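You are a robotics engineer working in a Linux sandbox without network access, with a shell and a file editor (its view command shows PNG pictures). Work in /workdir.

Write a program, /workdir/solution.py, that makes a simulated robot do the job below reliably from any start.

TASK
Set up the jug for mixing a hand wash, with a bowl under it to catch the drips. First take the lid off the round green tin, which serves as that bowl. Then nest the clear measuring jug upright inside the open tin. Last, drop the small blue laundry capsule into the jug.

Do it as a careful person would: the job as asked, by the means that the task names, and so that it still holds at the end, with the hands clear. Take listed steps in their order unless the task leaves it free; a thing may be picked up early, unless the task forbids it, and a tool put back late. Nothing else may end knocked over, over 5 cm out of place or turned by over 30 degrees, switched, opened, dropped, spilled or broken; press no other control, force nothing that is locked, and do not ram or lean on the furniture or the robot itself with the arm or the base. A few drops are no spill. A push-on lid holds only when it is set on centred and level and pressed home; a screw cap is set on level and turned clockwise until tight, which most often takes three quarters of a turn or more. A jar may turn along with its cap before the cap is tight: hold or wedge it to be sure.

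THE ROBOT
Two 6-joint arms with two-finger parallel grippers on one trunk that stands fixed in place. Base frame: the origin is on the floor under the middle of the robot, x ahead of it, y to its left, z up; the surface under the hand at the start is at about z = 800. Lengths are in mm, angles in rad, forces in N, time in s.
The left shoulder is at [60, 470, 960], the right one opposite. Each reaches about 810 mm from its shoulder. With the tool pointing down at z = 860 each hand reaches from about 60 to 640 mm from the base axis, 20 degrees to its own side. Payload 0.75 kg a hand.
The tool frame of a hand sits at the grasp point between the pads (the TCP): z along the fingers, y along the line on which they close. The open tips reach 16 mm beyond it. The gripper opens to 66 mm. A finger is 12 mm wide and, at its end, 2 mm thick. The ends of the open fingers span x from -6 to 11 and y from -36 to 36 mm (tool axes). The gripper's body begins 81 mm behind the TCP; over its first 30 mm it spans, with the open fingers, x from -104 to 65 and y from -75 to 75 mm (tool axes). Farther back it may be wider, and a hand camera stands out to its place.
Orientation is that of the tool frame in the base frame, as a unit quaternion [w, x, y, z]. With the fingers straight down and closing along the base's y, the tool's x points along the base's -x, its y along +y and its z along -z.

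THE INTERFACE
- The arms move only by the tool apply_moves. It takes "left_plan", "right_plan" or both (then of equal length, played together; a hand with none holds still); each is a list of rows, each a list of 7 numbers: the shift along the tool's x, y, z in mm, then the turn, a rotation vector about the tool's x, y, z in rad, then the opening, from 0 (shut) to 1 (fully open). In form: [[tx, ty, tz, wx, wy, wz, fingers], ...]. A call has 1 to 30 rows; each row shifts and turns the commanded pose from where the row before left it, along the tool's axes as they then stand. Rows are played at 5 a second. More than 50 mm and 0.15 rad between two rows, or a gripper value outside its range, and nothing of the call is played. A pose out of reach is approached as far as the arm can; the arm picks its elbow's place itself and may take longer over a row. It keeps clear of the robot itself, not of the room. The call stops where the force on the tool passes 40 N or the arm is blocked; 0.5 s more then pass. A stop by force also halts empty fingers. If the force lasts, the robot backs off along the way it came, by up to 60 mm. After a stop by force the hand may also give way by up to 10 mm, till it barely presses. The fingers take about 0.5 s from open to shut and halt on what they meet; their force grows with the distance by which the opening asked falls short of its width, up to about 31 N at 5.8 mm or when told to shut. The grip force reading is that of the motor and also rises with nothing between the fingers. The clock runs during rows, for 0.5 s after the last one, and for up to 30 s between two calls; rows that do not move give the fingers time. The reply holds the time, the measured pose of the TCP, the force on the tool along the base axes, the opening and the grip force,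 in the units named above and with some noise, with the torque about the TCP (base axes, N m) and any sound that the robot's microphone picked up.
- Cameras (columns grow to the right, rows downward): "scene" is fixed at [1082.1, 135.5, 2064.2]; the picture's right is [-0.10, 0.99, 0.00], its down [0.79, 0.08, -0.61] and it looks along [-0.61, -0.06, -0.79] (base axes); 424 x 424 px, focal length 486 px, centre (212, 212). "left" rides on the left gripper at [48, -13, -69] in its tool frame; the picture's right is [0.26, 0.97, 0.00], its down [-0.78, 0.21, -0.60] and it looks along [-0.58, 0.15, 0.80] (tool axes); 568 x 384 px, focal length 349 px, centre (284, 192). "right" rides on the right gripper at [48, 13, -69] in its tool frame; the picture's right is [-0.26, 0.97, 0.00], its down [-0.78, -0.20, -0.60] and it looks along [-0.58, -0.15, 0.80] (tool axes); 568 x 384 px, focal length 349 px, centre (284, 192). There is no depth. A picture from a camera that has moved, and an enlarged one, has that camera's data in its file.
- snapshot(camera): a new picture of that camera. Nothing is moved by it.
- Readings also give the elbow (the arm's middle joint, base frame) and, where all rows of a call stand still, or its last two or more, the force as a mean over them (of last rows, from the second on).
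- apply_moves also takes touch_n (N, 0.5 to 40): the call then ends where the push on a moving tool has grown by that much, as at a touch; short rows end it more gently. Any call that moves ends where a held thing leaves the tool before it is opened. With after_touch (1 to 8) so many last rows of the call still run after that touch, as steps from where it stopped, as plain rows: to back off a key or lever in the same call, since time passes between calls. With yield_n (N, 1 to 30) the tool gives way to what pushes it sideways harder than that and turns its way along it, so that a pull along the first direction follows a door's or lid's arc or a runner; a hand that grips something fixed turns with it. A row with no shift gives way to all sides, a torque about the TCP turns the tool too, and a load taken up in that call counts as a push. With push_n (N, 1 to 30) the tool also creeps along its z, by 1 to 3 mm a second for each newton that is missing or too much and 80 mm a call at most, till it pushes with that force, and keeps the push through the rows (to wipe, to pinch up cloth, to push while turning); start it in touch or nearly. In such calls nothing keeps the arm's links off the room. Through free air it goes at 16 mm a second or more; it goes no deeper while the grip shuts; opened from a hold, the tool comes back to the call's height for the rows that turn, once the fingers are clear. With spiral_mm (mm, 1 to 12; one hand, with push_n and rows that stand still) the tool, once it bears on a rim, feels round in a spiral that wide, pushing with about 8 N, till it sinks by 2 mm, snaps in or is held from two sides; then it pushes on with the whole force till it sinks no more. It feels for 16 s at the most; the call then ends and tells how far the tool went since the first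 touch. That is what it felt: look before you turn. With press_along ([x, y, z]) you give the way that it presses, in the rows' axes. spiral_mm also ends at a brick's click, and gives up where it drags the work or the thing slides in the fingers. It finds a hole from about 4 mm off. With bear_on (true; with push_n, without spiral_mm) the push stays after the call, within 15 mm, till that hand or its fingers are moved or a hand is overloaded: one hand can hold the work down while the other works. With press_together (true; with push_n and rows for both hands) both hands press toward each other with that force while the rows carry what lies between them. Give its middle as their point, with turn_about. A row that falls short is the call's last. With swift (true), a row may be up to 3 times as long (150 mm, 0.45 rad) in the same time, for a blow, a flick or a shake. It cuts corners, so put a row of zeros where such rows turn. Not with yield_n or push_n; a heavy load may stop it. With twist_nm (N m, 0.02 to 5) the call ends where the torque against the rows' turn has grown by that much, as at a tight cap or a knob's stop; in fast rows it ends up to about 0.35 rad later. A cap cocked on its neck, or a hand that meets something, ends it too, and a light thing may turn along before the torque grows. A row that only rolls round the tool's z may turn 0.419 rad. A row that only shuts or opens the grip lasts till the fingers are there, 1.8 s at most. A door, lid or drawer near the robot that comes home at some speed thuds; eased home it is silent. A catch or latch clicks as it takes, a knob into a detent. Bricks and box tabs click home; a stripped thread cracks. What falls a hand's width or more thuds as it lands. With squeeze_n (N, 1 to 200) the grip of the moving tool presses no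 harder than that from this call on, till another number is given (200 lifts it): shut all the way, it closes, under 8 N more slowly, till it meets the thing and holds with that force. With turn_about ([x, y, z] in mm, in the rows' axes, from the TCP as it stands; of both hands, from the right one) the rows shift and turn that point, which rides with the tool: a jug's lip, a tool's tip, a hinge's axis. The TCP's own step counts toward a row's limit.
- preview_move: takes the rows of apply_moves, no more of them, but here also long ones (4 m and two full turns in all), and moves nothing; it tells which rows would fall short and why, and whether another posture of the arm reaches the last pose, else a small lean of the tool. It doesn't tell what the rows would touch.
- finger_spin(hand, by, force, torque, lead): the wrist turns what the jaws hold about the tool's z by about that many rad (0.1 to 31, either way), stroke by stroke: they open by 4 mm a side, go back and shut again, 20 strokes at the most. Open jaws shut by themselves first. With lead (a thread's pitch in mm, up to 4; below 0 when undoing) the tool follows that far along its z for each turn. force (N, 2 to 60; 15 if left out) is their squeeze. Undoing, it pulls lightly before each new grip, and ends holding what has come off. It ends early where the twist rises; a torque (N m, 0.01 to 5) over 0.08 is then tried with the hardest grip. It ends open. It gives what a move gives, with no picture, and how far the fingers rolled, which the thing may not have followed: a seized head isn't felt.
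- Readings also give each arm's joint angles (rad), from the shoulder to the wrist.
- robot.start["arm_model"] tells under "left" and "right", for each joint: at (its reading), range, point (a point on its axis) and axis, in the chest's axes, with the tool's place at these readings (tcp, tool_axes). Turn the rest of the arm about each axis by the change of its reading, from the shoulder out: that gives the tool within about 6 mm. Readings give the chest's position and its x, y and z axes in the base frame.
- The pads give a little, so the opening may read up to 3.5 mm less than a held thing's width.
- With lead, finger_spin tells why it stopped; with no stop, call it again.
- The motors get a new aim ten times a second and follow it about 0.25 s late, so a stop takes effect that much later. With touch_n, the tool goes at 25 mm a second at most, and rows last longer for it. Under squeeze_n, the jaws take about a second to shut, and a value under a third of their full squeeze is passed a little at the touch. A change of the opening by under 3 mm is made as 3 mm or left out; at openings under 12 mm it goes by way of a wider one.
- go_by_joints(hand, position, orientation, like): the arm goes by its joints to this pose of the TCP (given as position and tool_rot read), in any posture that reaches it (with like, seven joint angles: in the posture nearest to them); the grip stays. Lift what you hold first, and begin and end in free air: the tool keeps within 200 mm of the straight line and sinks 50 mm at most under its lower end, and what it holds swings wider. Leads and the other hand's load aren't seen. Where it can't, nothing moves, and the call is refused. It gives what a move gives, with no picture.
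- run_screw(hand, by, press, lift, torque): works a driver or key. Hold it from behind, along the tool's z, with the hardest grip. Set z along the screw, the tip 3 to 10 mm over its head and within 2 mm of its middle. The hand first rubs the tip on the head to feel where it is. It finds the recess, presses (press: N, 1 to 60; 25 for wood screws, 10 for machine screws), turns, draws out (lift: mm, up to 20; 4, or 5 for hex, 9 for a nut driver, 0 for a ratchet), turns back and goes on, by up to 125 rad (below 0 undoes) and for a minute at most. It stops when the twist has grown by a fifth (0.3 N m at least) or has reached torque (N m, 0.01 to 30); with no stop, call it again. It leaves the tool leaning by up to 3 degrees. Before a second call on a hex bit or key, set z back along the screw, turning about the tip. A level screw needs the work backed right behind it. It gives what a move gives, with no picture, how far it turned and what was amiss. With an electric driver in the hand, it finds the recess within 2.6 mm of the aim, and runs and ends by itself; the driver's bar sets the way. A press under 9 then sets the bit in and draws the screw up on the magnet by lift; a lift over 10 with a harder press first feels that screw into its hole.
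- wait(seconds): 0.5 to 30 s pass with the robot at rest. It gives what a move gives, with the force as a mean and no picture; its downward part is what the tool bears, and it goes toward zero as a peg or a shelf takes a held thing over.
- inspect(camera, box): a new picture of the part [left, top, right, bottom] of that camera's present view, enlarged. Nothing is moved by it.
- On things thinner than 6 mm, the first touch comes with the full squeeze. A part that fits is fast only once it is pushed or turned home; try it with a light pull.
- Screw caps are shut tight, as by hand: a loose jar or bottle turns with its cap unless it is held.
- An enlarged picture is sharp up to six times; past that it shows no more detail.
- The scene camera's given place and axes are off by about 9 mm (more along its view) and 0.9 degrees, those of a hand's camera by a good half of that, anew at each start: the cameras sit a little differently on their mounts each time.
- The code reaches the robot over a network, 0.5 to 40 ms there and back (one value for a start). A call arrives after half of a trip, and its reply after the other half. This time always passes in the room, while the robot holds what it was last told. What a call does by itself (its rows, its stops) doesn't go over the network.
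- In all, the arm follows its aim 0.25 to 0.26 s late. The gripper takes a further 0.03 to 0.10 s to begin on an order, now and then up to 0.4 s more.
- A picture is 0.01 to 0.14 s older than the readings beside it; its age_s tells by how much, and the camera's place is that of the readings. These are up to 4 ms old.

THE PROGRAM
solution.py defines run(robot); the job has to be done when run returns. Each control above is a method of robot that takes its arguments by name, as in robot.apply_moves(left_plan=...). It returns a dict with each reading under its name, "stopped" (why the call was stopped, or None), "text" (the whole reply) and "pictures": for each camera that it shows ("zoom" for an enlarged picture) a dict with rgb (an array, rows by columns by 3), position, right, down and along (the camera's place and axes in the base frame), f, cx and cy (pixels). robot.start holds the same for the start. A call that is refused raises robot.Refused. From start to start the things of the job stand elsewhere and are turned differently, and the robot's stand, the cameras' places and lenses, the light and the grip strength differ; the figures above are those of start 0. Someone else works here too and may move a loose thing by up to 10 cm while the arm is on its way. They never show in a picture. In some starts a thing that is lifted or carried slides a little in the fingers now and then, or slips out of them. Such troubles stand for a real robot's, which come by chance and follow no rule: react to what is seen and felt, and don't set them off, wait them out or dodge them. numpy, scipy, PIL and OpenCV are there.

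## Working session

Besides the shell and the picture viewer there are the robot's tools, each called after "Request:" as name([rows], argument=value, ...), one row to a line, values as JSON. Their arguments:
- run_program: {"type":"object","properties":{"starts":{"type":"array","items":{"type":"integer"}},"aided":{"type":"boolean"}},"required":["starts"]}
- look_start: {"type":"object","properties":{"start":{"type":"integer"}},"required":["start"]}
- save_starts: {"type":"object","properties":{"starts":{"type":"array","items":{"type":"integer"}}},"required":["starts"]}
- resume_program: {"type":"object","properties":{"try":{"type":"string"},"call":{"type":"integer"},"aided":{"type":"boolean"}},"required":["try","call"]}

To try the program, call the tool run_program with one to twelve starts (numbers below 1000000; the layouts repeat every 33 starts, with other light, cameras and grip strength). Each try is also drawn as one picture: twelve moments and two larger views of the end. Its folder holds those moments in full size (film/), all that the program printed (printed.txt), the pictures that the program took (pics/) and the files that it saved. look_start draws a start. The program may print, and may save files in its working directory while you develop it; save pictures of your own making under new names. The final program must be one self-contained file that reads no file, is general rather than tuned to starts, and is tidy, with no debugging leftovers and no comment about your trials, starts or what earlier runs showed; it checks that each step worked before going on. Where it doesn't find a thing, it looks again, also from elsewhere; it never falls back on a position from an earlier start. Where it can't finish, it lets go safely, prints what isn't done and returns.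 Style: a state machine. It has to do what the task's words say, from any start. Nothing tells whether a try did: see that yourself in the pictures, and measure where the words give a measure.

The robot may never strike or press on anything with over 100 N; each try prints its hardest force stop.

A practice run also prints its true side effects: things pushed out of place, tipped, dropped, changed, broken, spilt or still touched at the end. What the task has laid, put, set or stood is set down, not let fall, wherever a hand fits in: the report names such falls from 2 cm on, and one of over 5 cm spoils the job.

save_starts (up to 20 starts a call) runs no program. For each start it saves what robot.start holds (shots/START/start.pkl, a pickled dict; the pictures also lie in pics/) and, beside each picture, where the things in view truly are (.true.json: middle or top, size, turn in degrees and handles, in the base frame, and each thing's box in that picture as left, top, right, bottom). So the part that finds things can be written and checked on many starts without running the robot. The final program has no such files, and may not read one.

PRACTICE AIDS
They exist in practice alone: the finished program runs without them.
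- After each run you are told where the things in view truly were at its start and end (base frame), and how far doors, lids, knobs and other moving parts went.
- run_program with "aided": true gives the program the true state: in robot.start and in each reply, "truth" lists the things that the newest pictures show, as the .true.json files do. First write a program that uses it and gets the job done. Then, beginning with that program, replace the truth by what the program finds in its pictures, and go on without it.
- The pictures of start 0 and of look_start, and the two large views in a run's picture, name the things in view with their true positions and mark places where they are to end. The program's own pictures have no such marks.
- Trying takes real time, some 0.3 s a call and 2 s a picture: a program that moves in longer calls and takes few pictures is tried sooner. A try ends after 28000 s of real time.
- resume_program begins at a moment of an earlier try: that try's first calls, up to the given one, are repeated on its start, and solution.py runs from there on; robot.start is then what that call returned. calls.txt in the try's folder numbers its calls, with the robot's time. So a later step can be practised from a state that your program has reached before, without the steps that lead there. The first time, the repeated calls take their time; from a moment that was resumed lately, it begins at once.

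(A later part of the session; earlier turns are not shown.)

View /workdir/v/a.png

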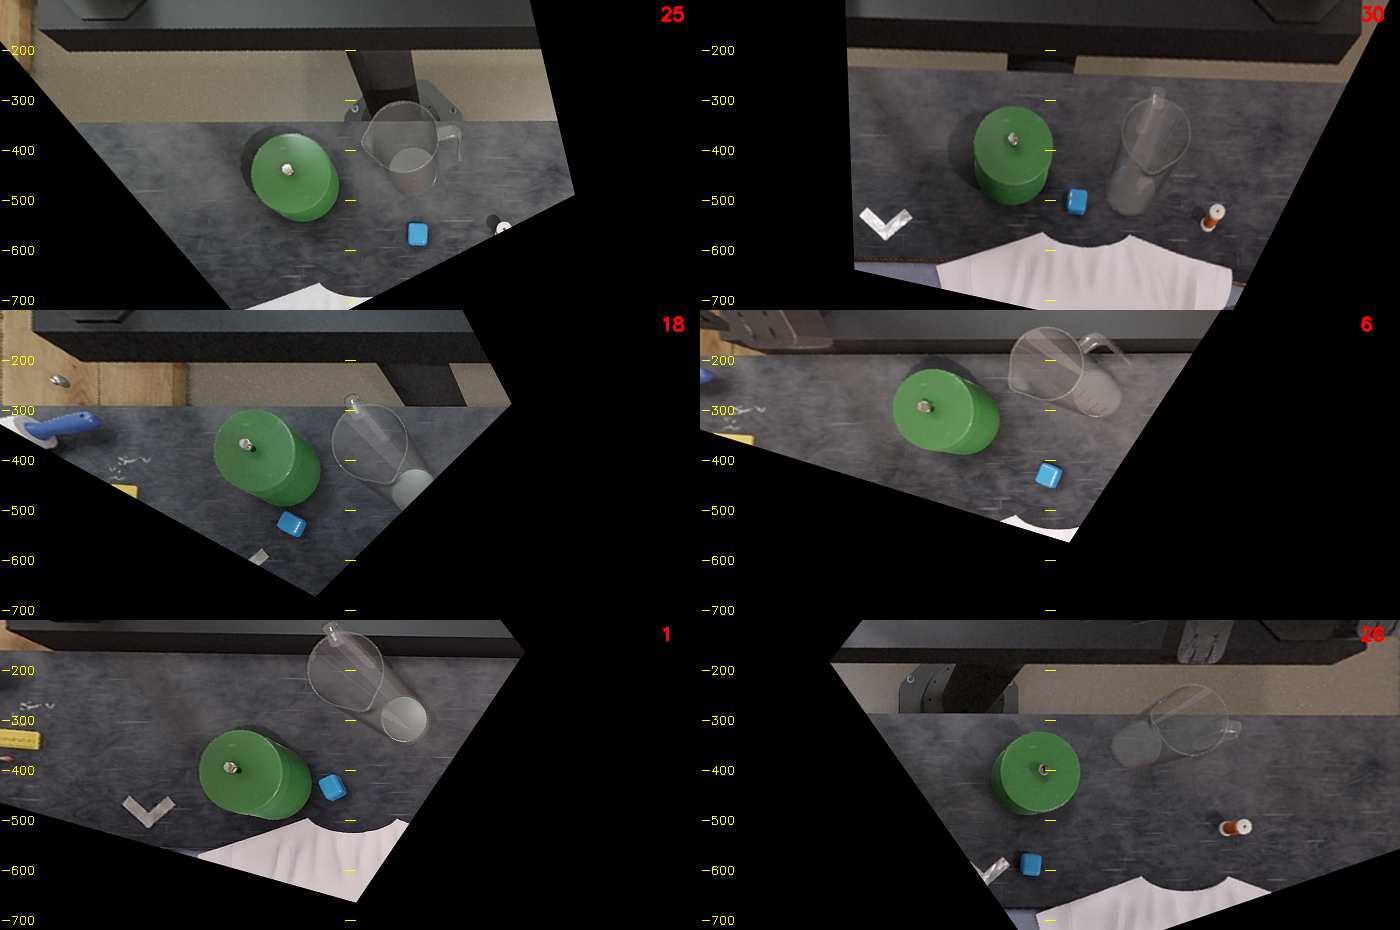

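```bash
cd /workdir && ls && wc -l src/*.py dev/*.py
```

```text
dev
dev0.py
pics
runs
shots
solution.py
src
start0
v
   129 src/00_head.py
   163 src/10_arm.py
   234 src/30_vision.py
   154 src/35_shapes.py
   142 src/37_things.py
    94 src/40_hand.py
    67 src/45_paths.py
   168 src/50_plans.py
   183 src/60_bench.py
   174 src/70_errand.py
   172 src/80_job.py
    46 dev/basic.py
    39 dev/c_finger.py
    40 dev/calib.py
    25 dev/data.py
    12 dev/dbg.py
     6 dev/ed.py
    55 dev/env.py
    13 dev/held.py
    33 dev/lag.py
    26 dev/lag2.py
    15 dev/lag3.py
    14 dev/lag4.py
    13 dev/mont.py
    19 dev/replay.py
     8 dev/sumr.py
    59 dev/t_collect.py
    63 dev/t_debug.py
    18 dev/t_drop.py
    39 dev/t_job.py
    24 dev/t_nested.py
    12 dev/t_plan.py
    12 dev/t_scene.py
    24 dev/t_shape.py
    21 dev/wrap.py
     8 dev/x.py
     8 dev/y.py
  2332 total
```

```bash
cd /workdir && cat src/00_head.py src/10_arm.py
```

```text
"""Open the green tin, nest the measuring jug in it and drop the capsule into the jug.

The job is a state machine (class Job). Its SURVEY state looks at the table and
chooses the next step from what it sees, so every step is checked before the
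next one begins, and a step that was disturbed is done again.

The arms' readings are good to a few millimetres but off by some degrees, so
things are found by fitting their known shapes to pictures, and every grasp is
steered by the hand's own camera. Lengths are in mm, angles in rad, forces in N.
"""
from collections import Counter
from copy import copy
from dataclasses import dataclass, field, replace
from enum import Enum, auto
from functools import cache, lru_cache, partial

import cv2
import numpy as np
from scipy.spatial.transform import Rotation

UP = np.array([0.0, 0.0, 1.0])
SIDES = ("left", "right")


class Setback(Exception):
    """A step did not work; the table is surveyed anew."""


# ---------------------------------------------------------------- geometry

def norm(v):
    return np.linalg.norm(v, axis=-1)


def unit(v):
    return v / np.maximum(norm(v), 1e-9)[..., None]


def flat(v):
    """The horizontal part of a vector."""
    return v * (1.0, 1.0, 0.0)


def wrap(angle):
    return (angle + np.pi) % (2 * np.pi) - np.pi


def heading(angle):
    """Horizontal unit vectors at these angles from the base's x."""
    return np.stack([np.cos(angle), np.sin(angle), np.zeros_like(angle)], -1)


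def bearing(v):
    return np.arctan2(v[..., 1], v[..., 0])


def about(axis, angle):
    """Rotation matrices about the x (0), y (1) or z (2) axis."""
    i, j = (axis + 1) % 3, (axis + 2) % 3
    m = np.zeros(np.shape(angle) + (3, 3))
    m[..., axis, axis] = 1.0
    m[..., i, i] = m[..., j, j] = np.cos(angle)
    m[..., j, i] = np.sin(angle)
    m[..., i, j] = -np.sin(angle)
    return m


def turn(vector):
    return Rotation.from_rotvec(vector).as_matrix()


def turn_vector(matrix):
    return Rotation.from_matrix(matrix).as_rotvec()


def swing(a, b):
    """The smallest rotation that takes direction a to direction b."""
    axis = np.cross(unit(a), unit(b))
    return turn(unit(axis) * np.arctan2(norm(axis), unit(a) @ unit(b)))


def tool_axes(yaw, lean=0.0, roll=0.0):
    """A tool that points down, its camera looking toward yaw.

    The fingers lean toward yaw by lean, and to the left of it by roll.
    """
    return about(2, yaw) @ about(0, roll) @ about(1, np.pi - np.asarray(lean))


@dataclass(frozen=True)
class Pose:
    """A position with axes, or an array of them."""
    position: np.ndarray
    axes: np.ndarray = field(default_factory=lambda: np.eye(3))

    def __matmul__(self, other):
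        return Pose(self.apply(other.position), self.axes @ other.axes)

    def __getitem__(self, index):
        return Pose(self.position[index], self.axes[index])

    def apply(self, points):
        return self.position + (self.axes @ np.asarray(points)[..., None])[..., 0]

    def inverse(self):
        return Pose(np.zeros(3), np.swapaxes(self.axes, -1, -2)) @ Pose(-self.position)

    def shifted(self, shift):
        return Pose(self.position + shift, self.axes)

    def turned(self, rotation):
        return Pose(self.position, rotation @ self.axes)

    @property
    def yaw(self):
        return bearing(self.axes[..., 0])

    @property
    def tilt(self):
        return np.arccos(np.clip(self.axes[..., 2, 2], -1, 1))


def grid(*ranges):
    """All combinations of these values, as one flat array for each range."""
    return [a.ravel() for a in np.meshgrid(*ranges, indexing="ij")]


def lattice(x, y, z):
    return np.stack(grid(x, y, z), -1)


# ---------------------------------------------------------------- arms

FULL_GAP = 66.0
TIP_LENGTH = 16.0
ROW_SHIFT, ROW_TURN, ROWS_PER_CALL = 48.0, 0.145, 30
STRETCH_RESERVE = 28.0      # near full stretch, friction reads as a large force
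JOINT_RESERVE = 0.15


class Link:
    """The robot's controls, with the newest readings kept at hand."""

    def __init__(self, robot):
        self.robot = robot
        self.readings = robot.start

    def apply_moves(self, **arguments):
        self.readings = self.robot.apply_moves(**arguments)

    def go_by_joints(self, **arguments):
        self.readings = self.robot.go_by_joints(**arguments)

    def picture(self, camera):
        return self.robot.snapshot(camera=camera)["pictures"][camera]


class Arm:
    """Kinematics and moves of one arm, as its motors read them.

    Its six angles are the waist's bearing, the upper arm's slant from the
    vertical, the elbow's bend and the wrist's roll, bend and roll.
    """

    def __init__(self, link, side):
        self.link, self.side = link, side
        start = link.robot.start
        model = start["arm_model"][side]
        points = np.array(model["point"] + [model["tcp"]]) + start["chest position"]
        self.shoulder = points[1]
        self.upper, self.fore, self.last = norm(np.diff(points[[1, 3, 5, 7]], axis=0))
        self.reach = self.upper + self.fore - STRETCH_RESERVE
        self.limits = np.array(model["range"])[[0, 1, 3, 4, 5, 6]]
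        self.limits[1] += self.angles_for(Pose(points[7], np.array(model["tool_axes"]).T))[1] - model["at"][1]
        self.limits[4, 0] = 0.15
        self.opening = 1.0
        self.command = self.angles      # the soft joints trail it

    @property
    def reading(self):
        w, x, y, z = self.link.readings[self.side + "_tool_rot"]
        return Pose(np.array(self.link.readings[self.side + "_position"]),
                    Rotation.from_quat([x, y, z, w]).as_matrix())

    @property
    def angles(self):
        return self.angles_for(self.reading)

    @property
    def gap(self):
        return self.link.readings[self.side + "_finger_gap"]

    @property
    def force(self):
        return np.array(self.link.readings[self.side + "_contact_force"])

    def angles_for(self, reading):
        """The angles at which the tool's pose reads like this, with the elbow up."""
        line = reading.position - self.last * reading.axes[..., 2] - self.shoulder
        a, b = self.upper, self.fore
        c = np.clip(norm(line), 20.0, a + b - 0.01)
        waist = bearing(line)
        slant = (np.arctan2(norm(flat(line)), line[..., 2])
                 - np.arccos((a * a + c * c - b * b) / (2 * a * c)))
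        bend = np.arccos((c * c - a * a - b * b) / (2 * a * b))
        m = about(1, -slant - bend) @ about(2, -waist) @ reading.axes
        return np.stack([waist, slant, bend, np.arctan2(m[..., 1, 2], m[..., 0, 2]),
                         np.arccos(np.clip(m[..., 2, 2], -1, 1)),
                         np.arctan2(m[..., 2, 1], -m[..., 2, 0])], -1)

    @staticmethod
    def forearm_axes(q):
        return about(2, q[..., 0]) @ about(1, q[..., 1] + q[..., 2]) @ about(2, q[..., 3])

    def elbow(self, q):
        return self.shoulder + self.upper * (about(2, q[..., 0]) @ about(1, q[..., 1]))[..., 2]

    def wrist(self, q):
        return self.elbow(q) + self.fore * self.forearm_axes(q)[..., 2]

    def reading_at(self, q):
        axes = self.forearm_axes(q) @ about(1, q[..., 4]) @ about(2, q[..., 5])
        return Pose(self.wrist(q) + self.last * axes[..., 2], axes)

    def stretch(self, q):
        return norm(self.wrist(q) - self.shoulder)

    def reaches(self, q, slack=0.0):
        """Whether the arm takes these angles; slack (0 to 1) spends that part of its reserve."""
        reserve = JOINT_RESERVE * (1 - slack)
        inside = (q > self.limits[:, 0] + reserve) & (q < self.limits[:, 1] - reserve)
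        line = self.wrist(q) - self.shoulder
        return (inside.all(-1) & (norm(flat(line)) > 150 - 40 * slack)
                & (norm(line) < self.reach + (STRETCH_RESERVE - 3) * slack))

    def friction_lead(self, q, direction):
        """How far the command has to be ahead for the joints to move this way."""
        lever = norm(flat(self.wrist(q) - self.shoulder))
        forward = (0.001, -0.007, 0.0, 0.003, 0.003, 0.002)
        backward = (-0.003, -0.010 - 0.000055 * lever, -0.015, -0.003, -0.003, -0.003)
        return np.where(direction > 0, forward, backward)

    def follow(self, path):
        """Go through these angles, one row each."""
        q, lead, steps = self.angles, self.command - self.angles, []
        for aim in path:
            command, step = q + lead, aim - q
            lack = self.friction_lead(aim, step) - lead
            rate = np.maximum((lack * step > 0) * abs(step) / 0.003, norm(step) / 0.5)
            q, lead = aim, lead + np.minimum(rate, 1) * lack
            steps.append((self.rows(command, q + lead), q + lead))
        while steps:
            rows = []
            while steps and len(rows) < ROWS_PER_CALL - 4:
                more, command = steps.pop(0)
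                rows += more
            self.play(rows, command)

    def push(self, shift):
        """Shift the command, whether or not the tool can follow."""
        command = self.angles_for(self.reading_at(self.command).shifted(shift))
        self.play(self.rows(self.command, command), command)

    def grip(self, gap, rows=2, **options):
        self.opening = float(np.clip(gap / FULL_GAP, 0, 1))
        self.play([[0, 0, 0, 0, 0, 0, self.opening]] * rows, self.command, **options)

    def rows(self, start, end):
        """The fewest rows that take the command from one set of angles to another."""
        change = self.reading_at(start).inverse() @ self.reading_at(end)
        shift, twist = change.position, turn_vector(change.axes)
        n = int(max(norm(shift) / ROW_SHIFT, norm(twist) / ROW_TURN)) + 1
        return [[float(v) for v in (*(turn(-twist * i / n) @ shift / n), *(twist / n), self.opening)]
                for i in range(n)]

    def play(self, rows, command, **options):
        self.link.apply_moves(**{self.side + "_plan": rows}, **options)
        self.arrive(command)

    def anchor(self):
        """Rows only change the command; this tells it outright, so that it is known."""
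        pose = self.reading_at(self.command)
        self.link.go_by_joints(hand=self.side, position=pose.position.tolist(),
                               orientation=np.roll(Rotation.from_matrix(pose.axes).as_quat(), 1).tolist(),
                               like=list(self.link.readings[self.side + "_joint angles"]))
        self.arrive(self.command)

    def arrive(self, command):
        stopped = self.link.readings["stopped"]
        self.command = self.angles if stopped else command
        if stopped:
            raise Setback(f"the {self.side} arm stopped: {stopped}")
```

```bash
cd /workdir && cat src/30_vision.py src/35_shapes.py
```

```text
# ---------------------------------------------------------------- pictures

@dataclass(frozen=True)
class Edge:
    """A kind of outline: its colour channel, its profile and a contrast that counts as strong."""
    channel: str
    profile: str        # "fall" or "rise" from the inside outward, "ridge", or "any" of these
    contrast: float
    clear: bool = False     # of clear plastic, which does not show against white


GREEN_INSIDE = Edge("green", "fall", 0.10)
GREEN_OUTSIDE = Edge("green", "rise", 0.10)
BLUE_INSIDE = Edge("blue", "fall", 0.15)
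DARK_INSIDE = Edge("light", "rise", 0.15)
THIN_LINE = Edge("light", "ridge", 0.05)
METAL_RIM = Edge("light", "any", 0.15)
CLEAR_RIM = Edge("light", "ridge", 0.05, clear=True)
HAZE_INSIDE = Edge("light", "fall", 0.06, clear=True)
ORIENTATIONS = 16
BATCH = 1500        # positions that are scored at a time


class View:
    """A picture with its camera's pose; valid marks the pixels that no arm hides."""

    def __init__(self, picture, pose=None):
        self.rgb = picture["rgb"]
        self.pose = pose or given_pose(picture)
        self.f = picture["f"]
        self.centre = np.array([picture["cx"], picture["cy"]]) - 0.5
        self.size = np.array(self.rgb.shape[1::-1])
        self.valid = np.ones(self.rgb.shape[:2], np.uint8)
        r, g, b = cv2.split(cv2.GaussianBlur(self.rgb.astype(np.float32), (0, 0), 0.7))
        blue = np.maximum(np.minimum(g - r, 0.7 * (b - r) + b - g), 0) / (g + 20)
        self.channels = {"light": np.log((r + g + b) / 3 + 30),
                         "green": np.maximum(g - np.maximum(r, b), 0) / (g + 20),
                         "blue": cv2.morphologyEx(blue, cv2.MORPH_CLOSE, disc(7))}
        self.white = cv2.morphologyEx((r + g + b) / 3, cv2.MORPH_OPEN, disc(7)) > 145

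    def project(self, points):
        local = (points - self.pose.position) @ self.pose.axes
        return self.centre + self.f * local[..., :2] / np.maximum(local[..., 2:], 3.0)

    def scale(self, point):
        """Pixels per millimetre at a point."""
        return self.f / max((point - self.pose.position) @ self.pose.axes[:, 2], 30.0)

    def on_level(self, pixels, z):
        """Where the rays through these pixels meet a level plane."""
        slopes = (pixels - self.centre) / self.f
        rays = slopes @ self.pose.axes[:, :2].T + self.pose.axes[:, 2]
        return self.pose.position + rays * (z - self.pose.position[2]) / np.minimum(rays[..., 2:], -0.02)

    def sees(self, pixels, clear=False):
        inside = ((pixels > 2) & (pixels < self.size - 3)).all(-1)
        u, v = np.moveaxis(np.where(inside[..., None], pixels + 0.5, 0).astype(np.int32), -1, 0)
        return inside & (self.valid[v, u] > 0) & ~(clear & self.white[v, u])

    def hide(self, points, margin):
        """Mark the convex outline of these points as hidden."""
        hull = cv2.convexHull(np.clip(self.project(points), -2e4, 2e4).astype(np.int32))
        cv2.fillConvexPoly(self.valid, hull, 0)
        cv2.polylines(self.valid, [hull], True, 0, 2 * margin + 1)

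    def sample(self, channel, pixels):
        rows = pixels.reshape(len(pixels), -1, 2).astype(np.float32)
        return cv2.remap(self.channels[channel], rows, None, cv2.INTER_LINEAR,
                         borderMode=cv2.BORDER_REPLICATE).reshape(pixels.shape[:-1])

    @lru_cache(maxsize=10)
    def edge_maps(self, edge, width, tolerance):
        """For each outward direction, how sharp (0 to 255) such an edge is within tolerance of each pixel."""
        u, v = np.meshgrid(*[np.arange(-width - 7, width + 8, dtype=np.float32)] * 2)
        maps = np.empty((ORIENTATIONS, *self.valid.shape), np.uint8)
        for i in range(ORIENTATIONS // 2):
            c, s, _ = heading(2 * np.pi * i / ORIENTATIONS)
            bands = []
            for shift in (-width, 0, width):
                kernel = np.exp(-(u * c + v * s - shift) ** 2 / 0.8 - (v * c - u * s) ** 2 / 12)
                bands.append(cv2.filter2D(self.channels[edge.channel], -1, kernel / kernel.sum()))
            for j, ordered in ((i, bands), (i + ORIENTATIONS // 2, bands[::-1])):
                maps[j] = cv2.dilate(255 * sharpness(edge_strength(edge, *ordered)), disc(tolerance))
        return maps


def disc(radius):
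    return cv2.getStructuringElement(cv2.MORPH_ELLIPSE, (2 * radius + 1,) * 2)


def given_pose(picture):
    axes = np.stack([picture[name] for name in ("right", "down", "along")], -1)
    return Pose(np.array(picture["position"], float), Rotation.from_matrix(axes).as_matrix())


def edge_strength(edge, inner, middle, outer):
    fall = inner - outer
    ridge = middle - (inner + outer) / 2
    if edge.profile == "ridge":
        strength = ridge - 0.3 * abs(fall)
    elif edge.profile == "any":
        strength = np.maximum(abs(fall), 2 * ridge + 0.5 * abs(fall))
    else:
        strength = fall if edge.profile == "fall" else -fall
    return np.maximum(strength, 0) / edge.contrast


def sharpness(strength):
    return strength ** 2 / (strength ** 2 + 0.5)


# ---------------------------------------------------------------- fitting shapes

@dataclass
class Curve:
    """Points of an outline in a thing's own axes; seen from the eye it runs anticlockwise."""
    edge: Edge
    points: np.ndarray
    tangents: np.ndarray
    weight: object = 1.0        # of each point; 0 where the thing hides it


@dataclass
class Sighting:
    """A fitted pose, the clear part of the outline in view, and the part of it in view."""
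    pose: Pose
    support: float
    seen: float
    covariance: np.ndarray

    @property
    def merit(self):
        return self.support * min(self.seen + 0.3, 1)


def trace(view, curve, position, axes):
    """A curve's points in the base frame, their pixels and the outward normals there."""
    points = curve.points @ axes.T + position[..., None, :]
    pixels = view.project(points)
    along = unit(view.project(points + curve.tangents @ axes.T) - pixels)
    return points, pixels, along[..., ::-1] * (-1, 1)


def edge_width(view, curve, points):
    """Half the width, in pixels, over which this curve's profile is read."""
    if curve.edge.profile != "ridge":
        return 2
    return int(np.clip(round(1.5 * view.scale(points.reshape(-1, 3).mean(0))), 2, 6))


def scores(view, shape, positions, axes, tolerance):
    """How well a shape's outline meets the picture's edges at each of these positions."""
    if len(positions) > BATCH:
        return np.concatenate([scores(view, shape, positions[i:i + BATCH], axes, tolerance)
                               for i in range(0, len(positions), BATCH)])
    total, weights, whole = 0.0, 0.0, 0.0
    for curve in shape((view.pose.position - positions) @ axes):
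        points, pixels, normals = trace(view, curve, positions, axes)
        seen = view.sees(pixels, curve.edge.clear)
        u, v = np.moveaxis(np.where(seen[..., None], pixels + 0.5, 0).astype(np.int32), -1, 0)
        bins = np.round(bearing(normals) * ORIENTATIONS / (2 * np.pi)).astype(np.int32) % ORIENTATIONS
        maps = view.edge_maps(curve.edge, edge_width(view, curve, points), tolerance)
        total = total + (maps[bins, v, u] * seen * curve.weight).sum(-1)
        weights = weights + (seen * curve.weight).sum(-1)
        whole = whole + (np.ones(seen.shape) * curve.weight).sum(-1)
    return total / 255 / (weights + 0.25 * (whole - weights))


def search(view, shape, guess, radius, heights=(0.0,), count=3):
    """The most promising distinct positions of a shape within a radius of a guessed pose."""
    scale = view.scale(guess.position + 60 * UP)
    step = max(radius / 36, 2.5 / scale)
    ticks = np.arange(-radius, radius + step, step)
    shifts = lattice(ticks, ticks, heights)
    positions = guess.position + shifts[norm(flat(shifts)) <= radius + step]
    score = scores(view, shape, positions, guess.axes, int(np.clip(0.55 * step * scale + 0.3, 1, 6)))
    return [Pose(positions[i], guess.axes) for i in peaks(positions, score, count, 14.0)]


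def peaks(positions, score, count, spacing):
    """The indices of the best scores above zero whose positions lie apart."""
    found = []
    while len(found) < count and score.max(initial=0) > 0:
        found.append(np.argmax(score))
        score = np.where(norm(flat(positions - positions[found[-1]])) < spacing, 0, score)
    return found


def nearest_edges(view, curve, pose, spread):
    """For a curve's points: offset to the best edge along the normal, its sharpness, and Jacobian."""
    points, pixels, normals = trace(view, curve, pose.position, pose.axes)
    width = edge_width(view, curve, points)
    reach = np.ceil(2.5 * spread)
    offsets = np.arange(-reach - width, reach + width + 0.25, 0.5)
    across = pixels[:, None] + offsets[:, None] * normals[:, None]
    along = (normals[:, ::-1] * (1, -1))[:, None]
    profile = np.mean([view.sample(curve.edge.channel, across + k * along)
                       for k in (-3, -1.5, 0, 1.5, 3)], 0)
    k = 2 * width
    strength = edge_strength(curve.edge, profile[:, :-2 * k], profile[:, k:-k], profile[:, 2 * k:])
    offsets = offsets[k + 1:-k - 1]
    before, here, after = strength[:, :-2], strength[:, 1:-1], strength[:, 2:]
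    merit = (here >= before) * (here >= after) * sharpness(here) * here ** 0.3
    best = np.argmax(merit * np.exp(-0.5 * (offsets / (1.3 * spread)) ** 2), 1)
    found = sharpness(here[np.arange(len(best)), best]) * (merit.max(1) > 0)
    gradient = np.stack([((view.project(points + 0.1 * e) - pixels) * normals).sum(-1) / 0.1
                         for e in np.eye(3)], -1)
    jacobian = np.hstack([gradient, np.cross(points - pose.position, gradient)])
    weight = curve.weight * np.ones(len(points))
    return offsets[best], found, jacobian, weight * view.sees(pixels, curve.edge.clear), weight


def fit(view, shape, pose, sigma, prior=None, spreads=(10, 8, 6, 6, 4, 4, 2.5, 2.5, 1.5, 1.5)):
    """Pull a shape onto the picture's edges; sigma is the leeway about the prior (shift, turn)."""
    prior = prior or pose
    stiffness = np.diag(1 / np.square(sigma))
    for spread in spreads:
        curves = shape(pose.inverse().apply(view.pose.position))
        offset, found, jacobian, seen, weight = map(
            np.concatenate, zip(*(nearest_edges(view, c, pose, spread) for c in curves)))
        noise = np.hypot(0.8, 0.25 * norm(jacobian[:, :3]))
        pull = np.r_[prior.position - pose.position, turn_vector(prior.axes @ pose.axes.T)]
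        step = np.zeros(6)
        for _ in range(4):
            misfit = (offset - jacobian @ step) / np.maximum(0.5 * spread, noise)
            trust = seen * found / (1 + misfit ** 2) / noise ** 2
            normal = (jacobian.T * trust) @ jacobian + stiffness
            step = np.linalg.solve(normal, (jacobian.T * trust) @ offset + stiffness @ pull)
        pose = Pose(pose.position + step[:3], turn(step[3:]) @ pose.axes)
    close = np.exp(-((offset - jacobian @ step) / (2 * noise)) ** 4)
    return Sighting(pose, float((seen * found * close).sum() / max(seen.sum(), 1.0)),
                    float(seen.sum() / weight.sum()), np.linalg.inv(normal))


# ---------------------------------------------------------------- the things' shapes
# A shape gives the curves that an eye at a place in the thing's own axes sees. The origin
# is the middle of the thing's foot; the jug's x points to its handle.

TABLE = 800.0
TIN_RADIUS, TIN_HEIGHT, TIN_FLOOR = 73.3, 60.0, 4.0
LID_RADIUS, LID_EDGE, LID_HEIGHT, LID_SEAT = 75.6, 12.5, 17.0, 46.0
KNOB_RADIUS, KNOB_HEIGHT = 10.1, 29.7
JUG_RIM, JUG_FOOT, JUG_HEIGHT = 58.8, 49.0, 144.0
SPOUT_LENGTH, SPOUT_ANGLE = 11.6, 0.31
HANDLE_WIDTH, HANDLE_HEIGHT, HANDLE_REACH = 20.4, 134.0, 100.0
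CAPSULE_HALF, CAPSULE_ROUNDING = np.array([21.4, 18.8, 10.2]), 8.5


def ring(count):
    return (np.arange(count) + 0.5) * 2 * np.pi / count


def circle(edge, radius, z, angles, weight=1.0):
    radial = heading(angles)
    points = radial * np.asarray(radius)[..., None] + UP * np.asarray(z)[..., None]
    return Curve(edge, points, np.cross(UP, radial), weight)


def facing_limit(eye, low, high):
    """Cosine of the angle from the eye's bearing up to which a cone's wall faces it."""
    radius = low[0] + (high[0] - low[0]) * (eye[..., 2] - low[1]) / (high[1] - low[1])
    return (radius / np.maximum(norm(eye[..., :2]), 1e-6))[..., None]


def facing(eye, low, high, angles):
    return np.cos(angles - bearing(eye)[..., None]) > facing_limit(eye, low, high)


def cone_sides(edge, eye, low, high, count, weight=1.0):
    """The two straight sides of a cone between rings given as (radius, z)."""
    limit = facing_limit(eye, low, high)
    sign = np.repeat([1.0, -1.0], count)
    s = np.tile(np.linspace(0.1, 0.85, count), 2)[:, None]
    radial = heading(bearing(eye)[..., None] + sign * np.arccos(np.clip(limit, -1, 1)))
    foot, top = radial * low[0] + UP * low[1], radial * high[0] + UP * high[1]
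    return Curve(edge, foot + s * (top - foot), sign[:, None] * unit(top - foot), weight * (limit < 0.75))


def cone_ends(edge, eye, low, high, count, weight=1.0):
    """The round parts of a cone's outline: its foot in front, its top behind."""
    front = facing(eye, low, high, ring(count))
    return circle(edge, np.where(front, low[0], high[0]), np.where(front, low[1], high[1]),
                  ring(count), weight)


def knob_outline(eye):
    return cone_ends(GREEN_OUTSIDE, eye, (KNOB_RADIUS, KNOB_HEIGHT - 1), (KNOB_RADIUS, KNOB_HEIGHT + 1), 16, 0.7)


def lid_shape(eye):
    return [cone_ends(GREEN_INSIDE, eye, (LID_RADIUS, 0), (LID_RADIUS, LID_EDGE), 56), knob_outline(eye)]


def seated_lid_shape(eye):
    """The lid with the tin under it."""
    low, high = (TIN_RADIUS, -LID_SEAT), (LID_RADIUS, LID_EDGE)
    return [cone_ends(GREEN_INSIDE, eye, low, high, 56), cone_sides(GREEN_INSIDE, eye, low, high, 3),
            knob_outline(eye)]


def through_mouth(eye, points):
    """Whether points inside the tin are seen through its mouth."""
    rays = eye[..., None, :] - points
    return norm(flat(points + rays * (TIN_HEIGHT - points[..., 2:]) / rays[..., 2:])) < TIN_RADIUS - 3


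def open_tin_shape(eye):
    angles = ring(56)
    wall = facing(eye, (TIN_RADIUS + 30, 0), (TIN_RADIUS + 30, 1), angles)
    floor = circle(THIN_LINE, TIN_RADIUS - 1.2, TIN_FLOOR, angles)
    return [circle(METAL_RIM, TIN_RADIUS, TIN_HEIGHT, angles, 1.0 * ~wall),
            circle(GREEN_OUTSIDE, TIN_RADIUS, TIN_HEIGHT - 1.6, angles, 1.0 * wall),
            circle(GREEN_INSIDE, TIN_RADIUS, 0.0, angles, 1.0 * wall),
            replace(floor, weight=0.5 * through_mouth(eye, floor.points))]


def jug_rim(angles):
    spout = SPOUT_LENGTH * np.exp(-(wrap(angles - np.pi) / SPOUT_ANGLE) ** 2)
    return heading(angles) * (JUG_RIM + spout)[:, None] + UP * JUG_HEIGHT


def jug_foot_shape(eye, count=56):
    return [circle(HAZE_INSIDE, JUG_FOOT, 2.0, ring(count))]


def jug_body(eye):
    return jug_foot_shape(eye, 28) + [cone_sides(HAZE_INSIDE, eye, (JUG_FOOT, 0), (JUG_RIM, JUG_HEIGHT), 5, 0.5)]


def jug_top_shape(eye):
    """The jug's rim and the top of its handle."""
    rim = jug_rim(ring(64))
    side = np.repeat([1.0, -1.0], 4)
    handle = np.c_[np.tile([64, 71, 78, 85], 2), side * HANDLE_WIDTH / 2, np.full(8, HANDLE_HEIGHT)]
    return [Curve(CLEAR_RIM, rim, unit(jug_rim(ring(64) + 0.01) - rim)),
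            Curve(HAZE_INSIDE, handle, side[:, None] * (-1.0, 0, 0))]


def round_jug_shape(eye):
    """The jug without what tells its yaw."""
    return [circle(CLEAR_RIM, JUG_RIM, JUG_HEIGHT, ring(56))] + jug_body(eye)


def jug_shape(eye):
    return jug_top_shape(eye) + jug_body(eye)


def round_box_shape(half, eye):
    radius = 1.1 * half[:2].mean()
    return [cone_ends(BLUE_INSIDE, eye, (radius, 6.0), (radius, 2 * half[2] - 6), 20)]


def box_shape(half, eye):
    """The outline of a box with rounded edges."""
    slide = np.tile([-0.8, -0.4, 0, 0.4, 0.8, 1, 1, 1], 4)[:, None]
    face = np.repeat(np.arange(4), 8) * np.pi / 2
    outward = heading(face + np.tile([0, 0, 0, 0, 0, 1, 2, 3], 4) * np.pi / 8)
    core = half - CAPSULE_ROUNDING
    waist = (heading(face) + slide * heading(face + np.pi / 2)) * core + UP * half[2]
    tangents = np.cross(UP, outward)
    normals = unit(np.cross(tangents, eye[..., None, :] - waist - CAPSULE_ROUNDING * outward))
    points = waist + CAPSULE_ROUNDING * normals + UP * core * np.sign(normals)
    return [Curve(BLUE_INSIDE, points, tangents)]


def reframed(shape, frame, eye):
    """A shape in other axes, whose pose is given in its own."""
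    return [replace(curve, points=(curve.points - frame.position) @ frame.axes,
                    tangents=curve.tangents @ frame.axes) for curve in shape(frame.apply(eye))]


def nested_shape(jug_in_tin, eye):
    """The jug with the tin around it."""
    return jug_top_shape(eye) + reframed(open_tin_shape, jug_in_tin, eye)


def fingers_shape(gap, camera):
    """The outline of the fingers, in tool axes that are shifted to the hand's camera."""
    back = np.linspace(3, 42, 14)[:, None]
    outer, inner = np.array([0.196, 0.469, -1.0]), np.array([-0.372, 0.105, -1.0])
    tip = np.array([0, gap / 2 + 0.17, TIP_LENGTH])
    lines = [((7.77, 0.88, 0) + back[:12] * outer, -outer), ((-2.25, 0, 0) + back * inner, inner),
             (np.linspace((-0.75, 0, 0), (6.25, 0, 0), 5), np.array([-1.0, 0, 0]))]
    curves = [Curve(DARK_INSIDE, (tip + points) * (1, sign, 1) - camera, sign * tangent * (1, sign, 1))
              for sign in (1, -1) for points, tangent in lines]
    return lambda eye: curves
```

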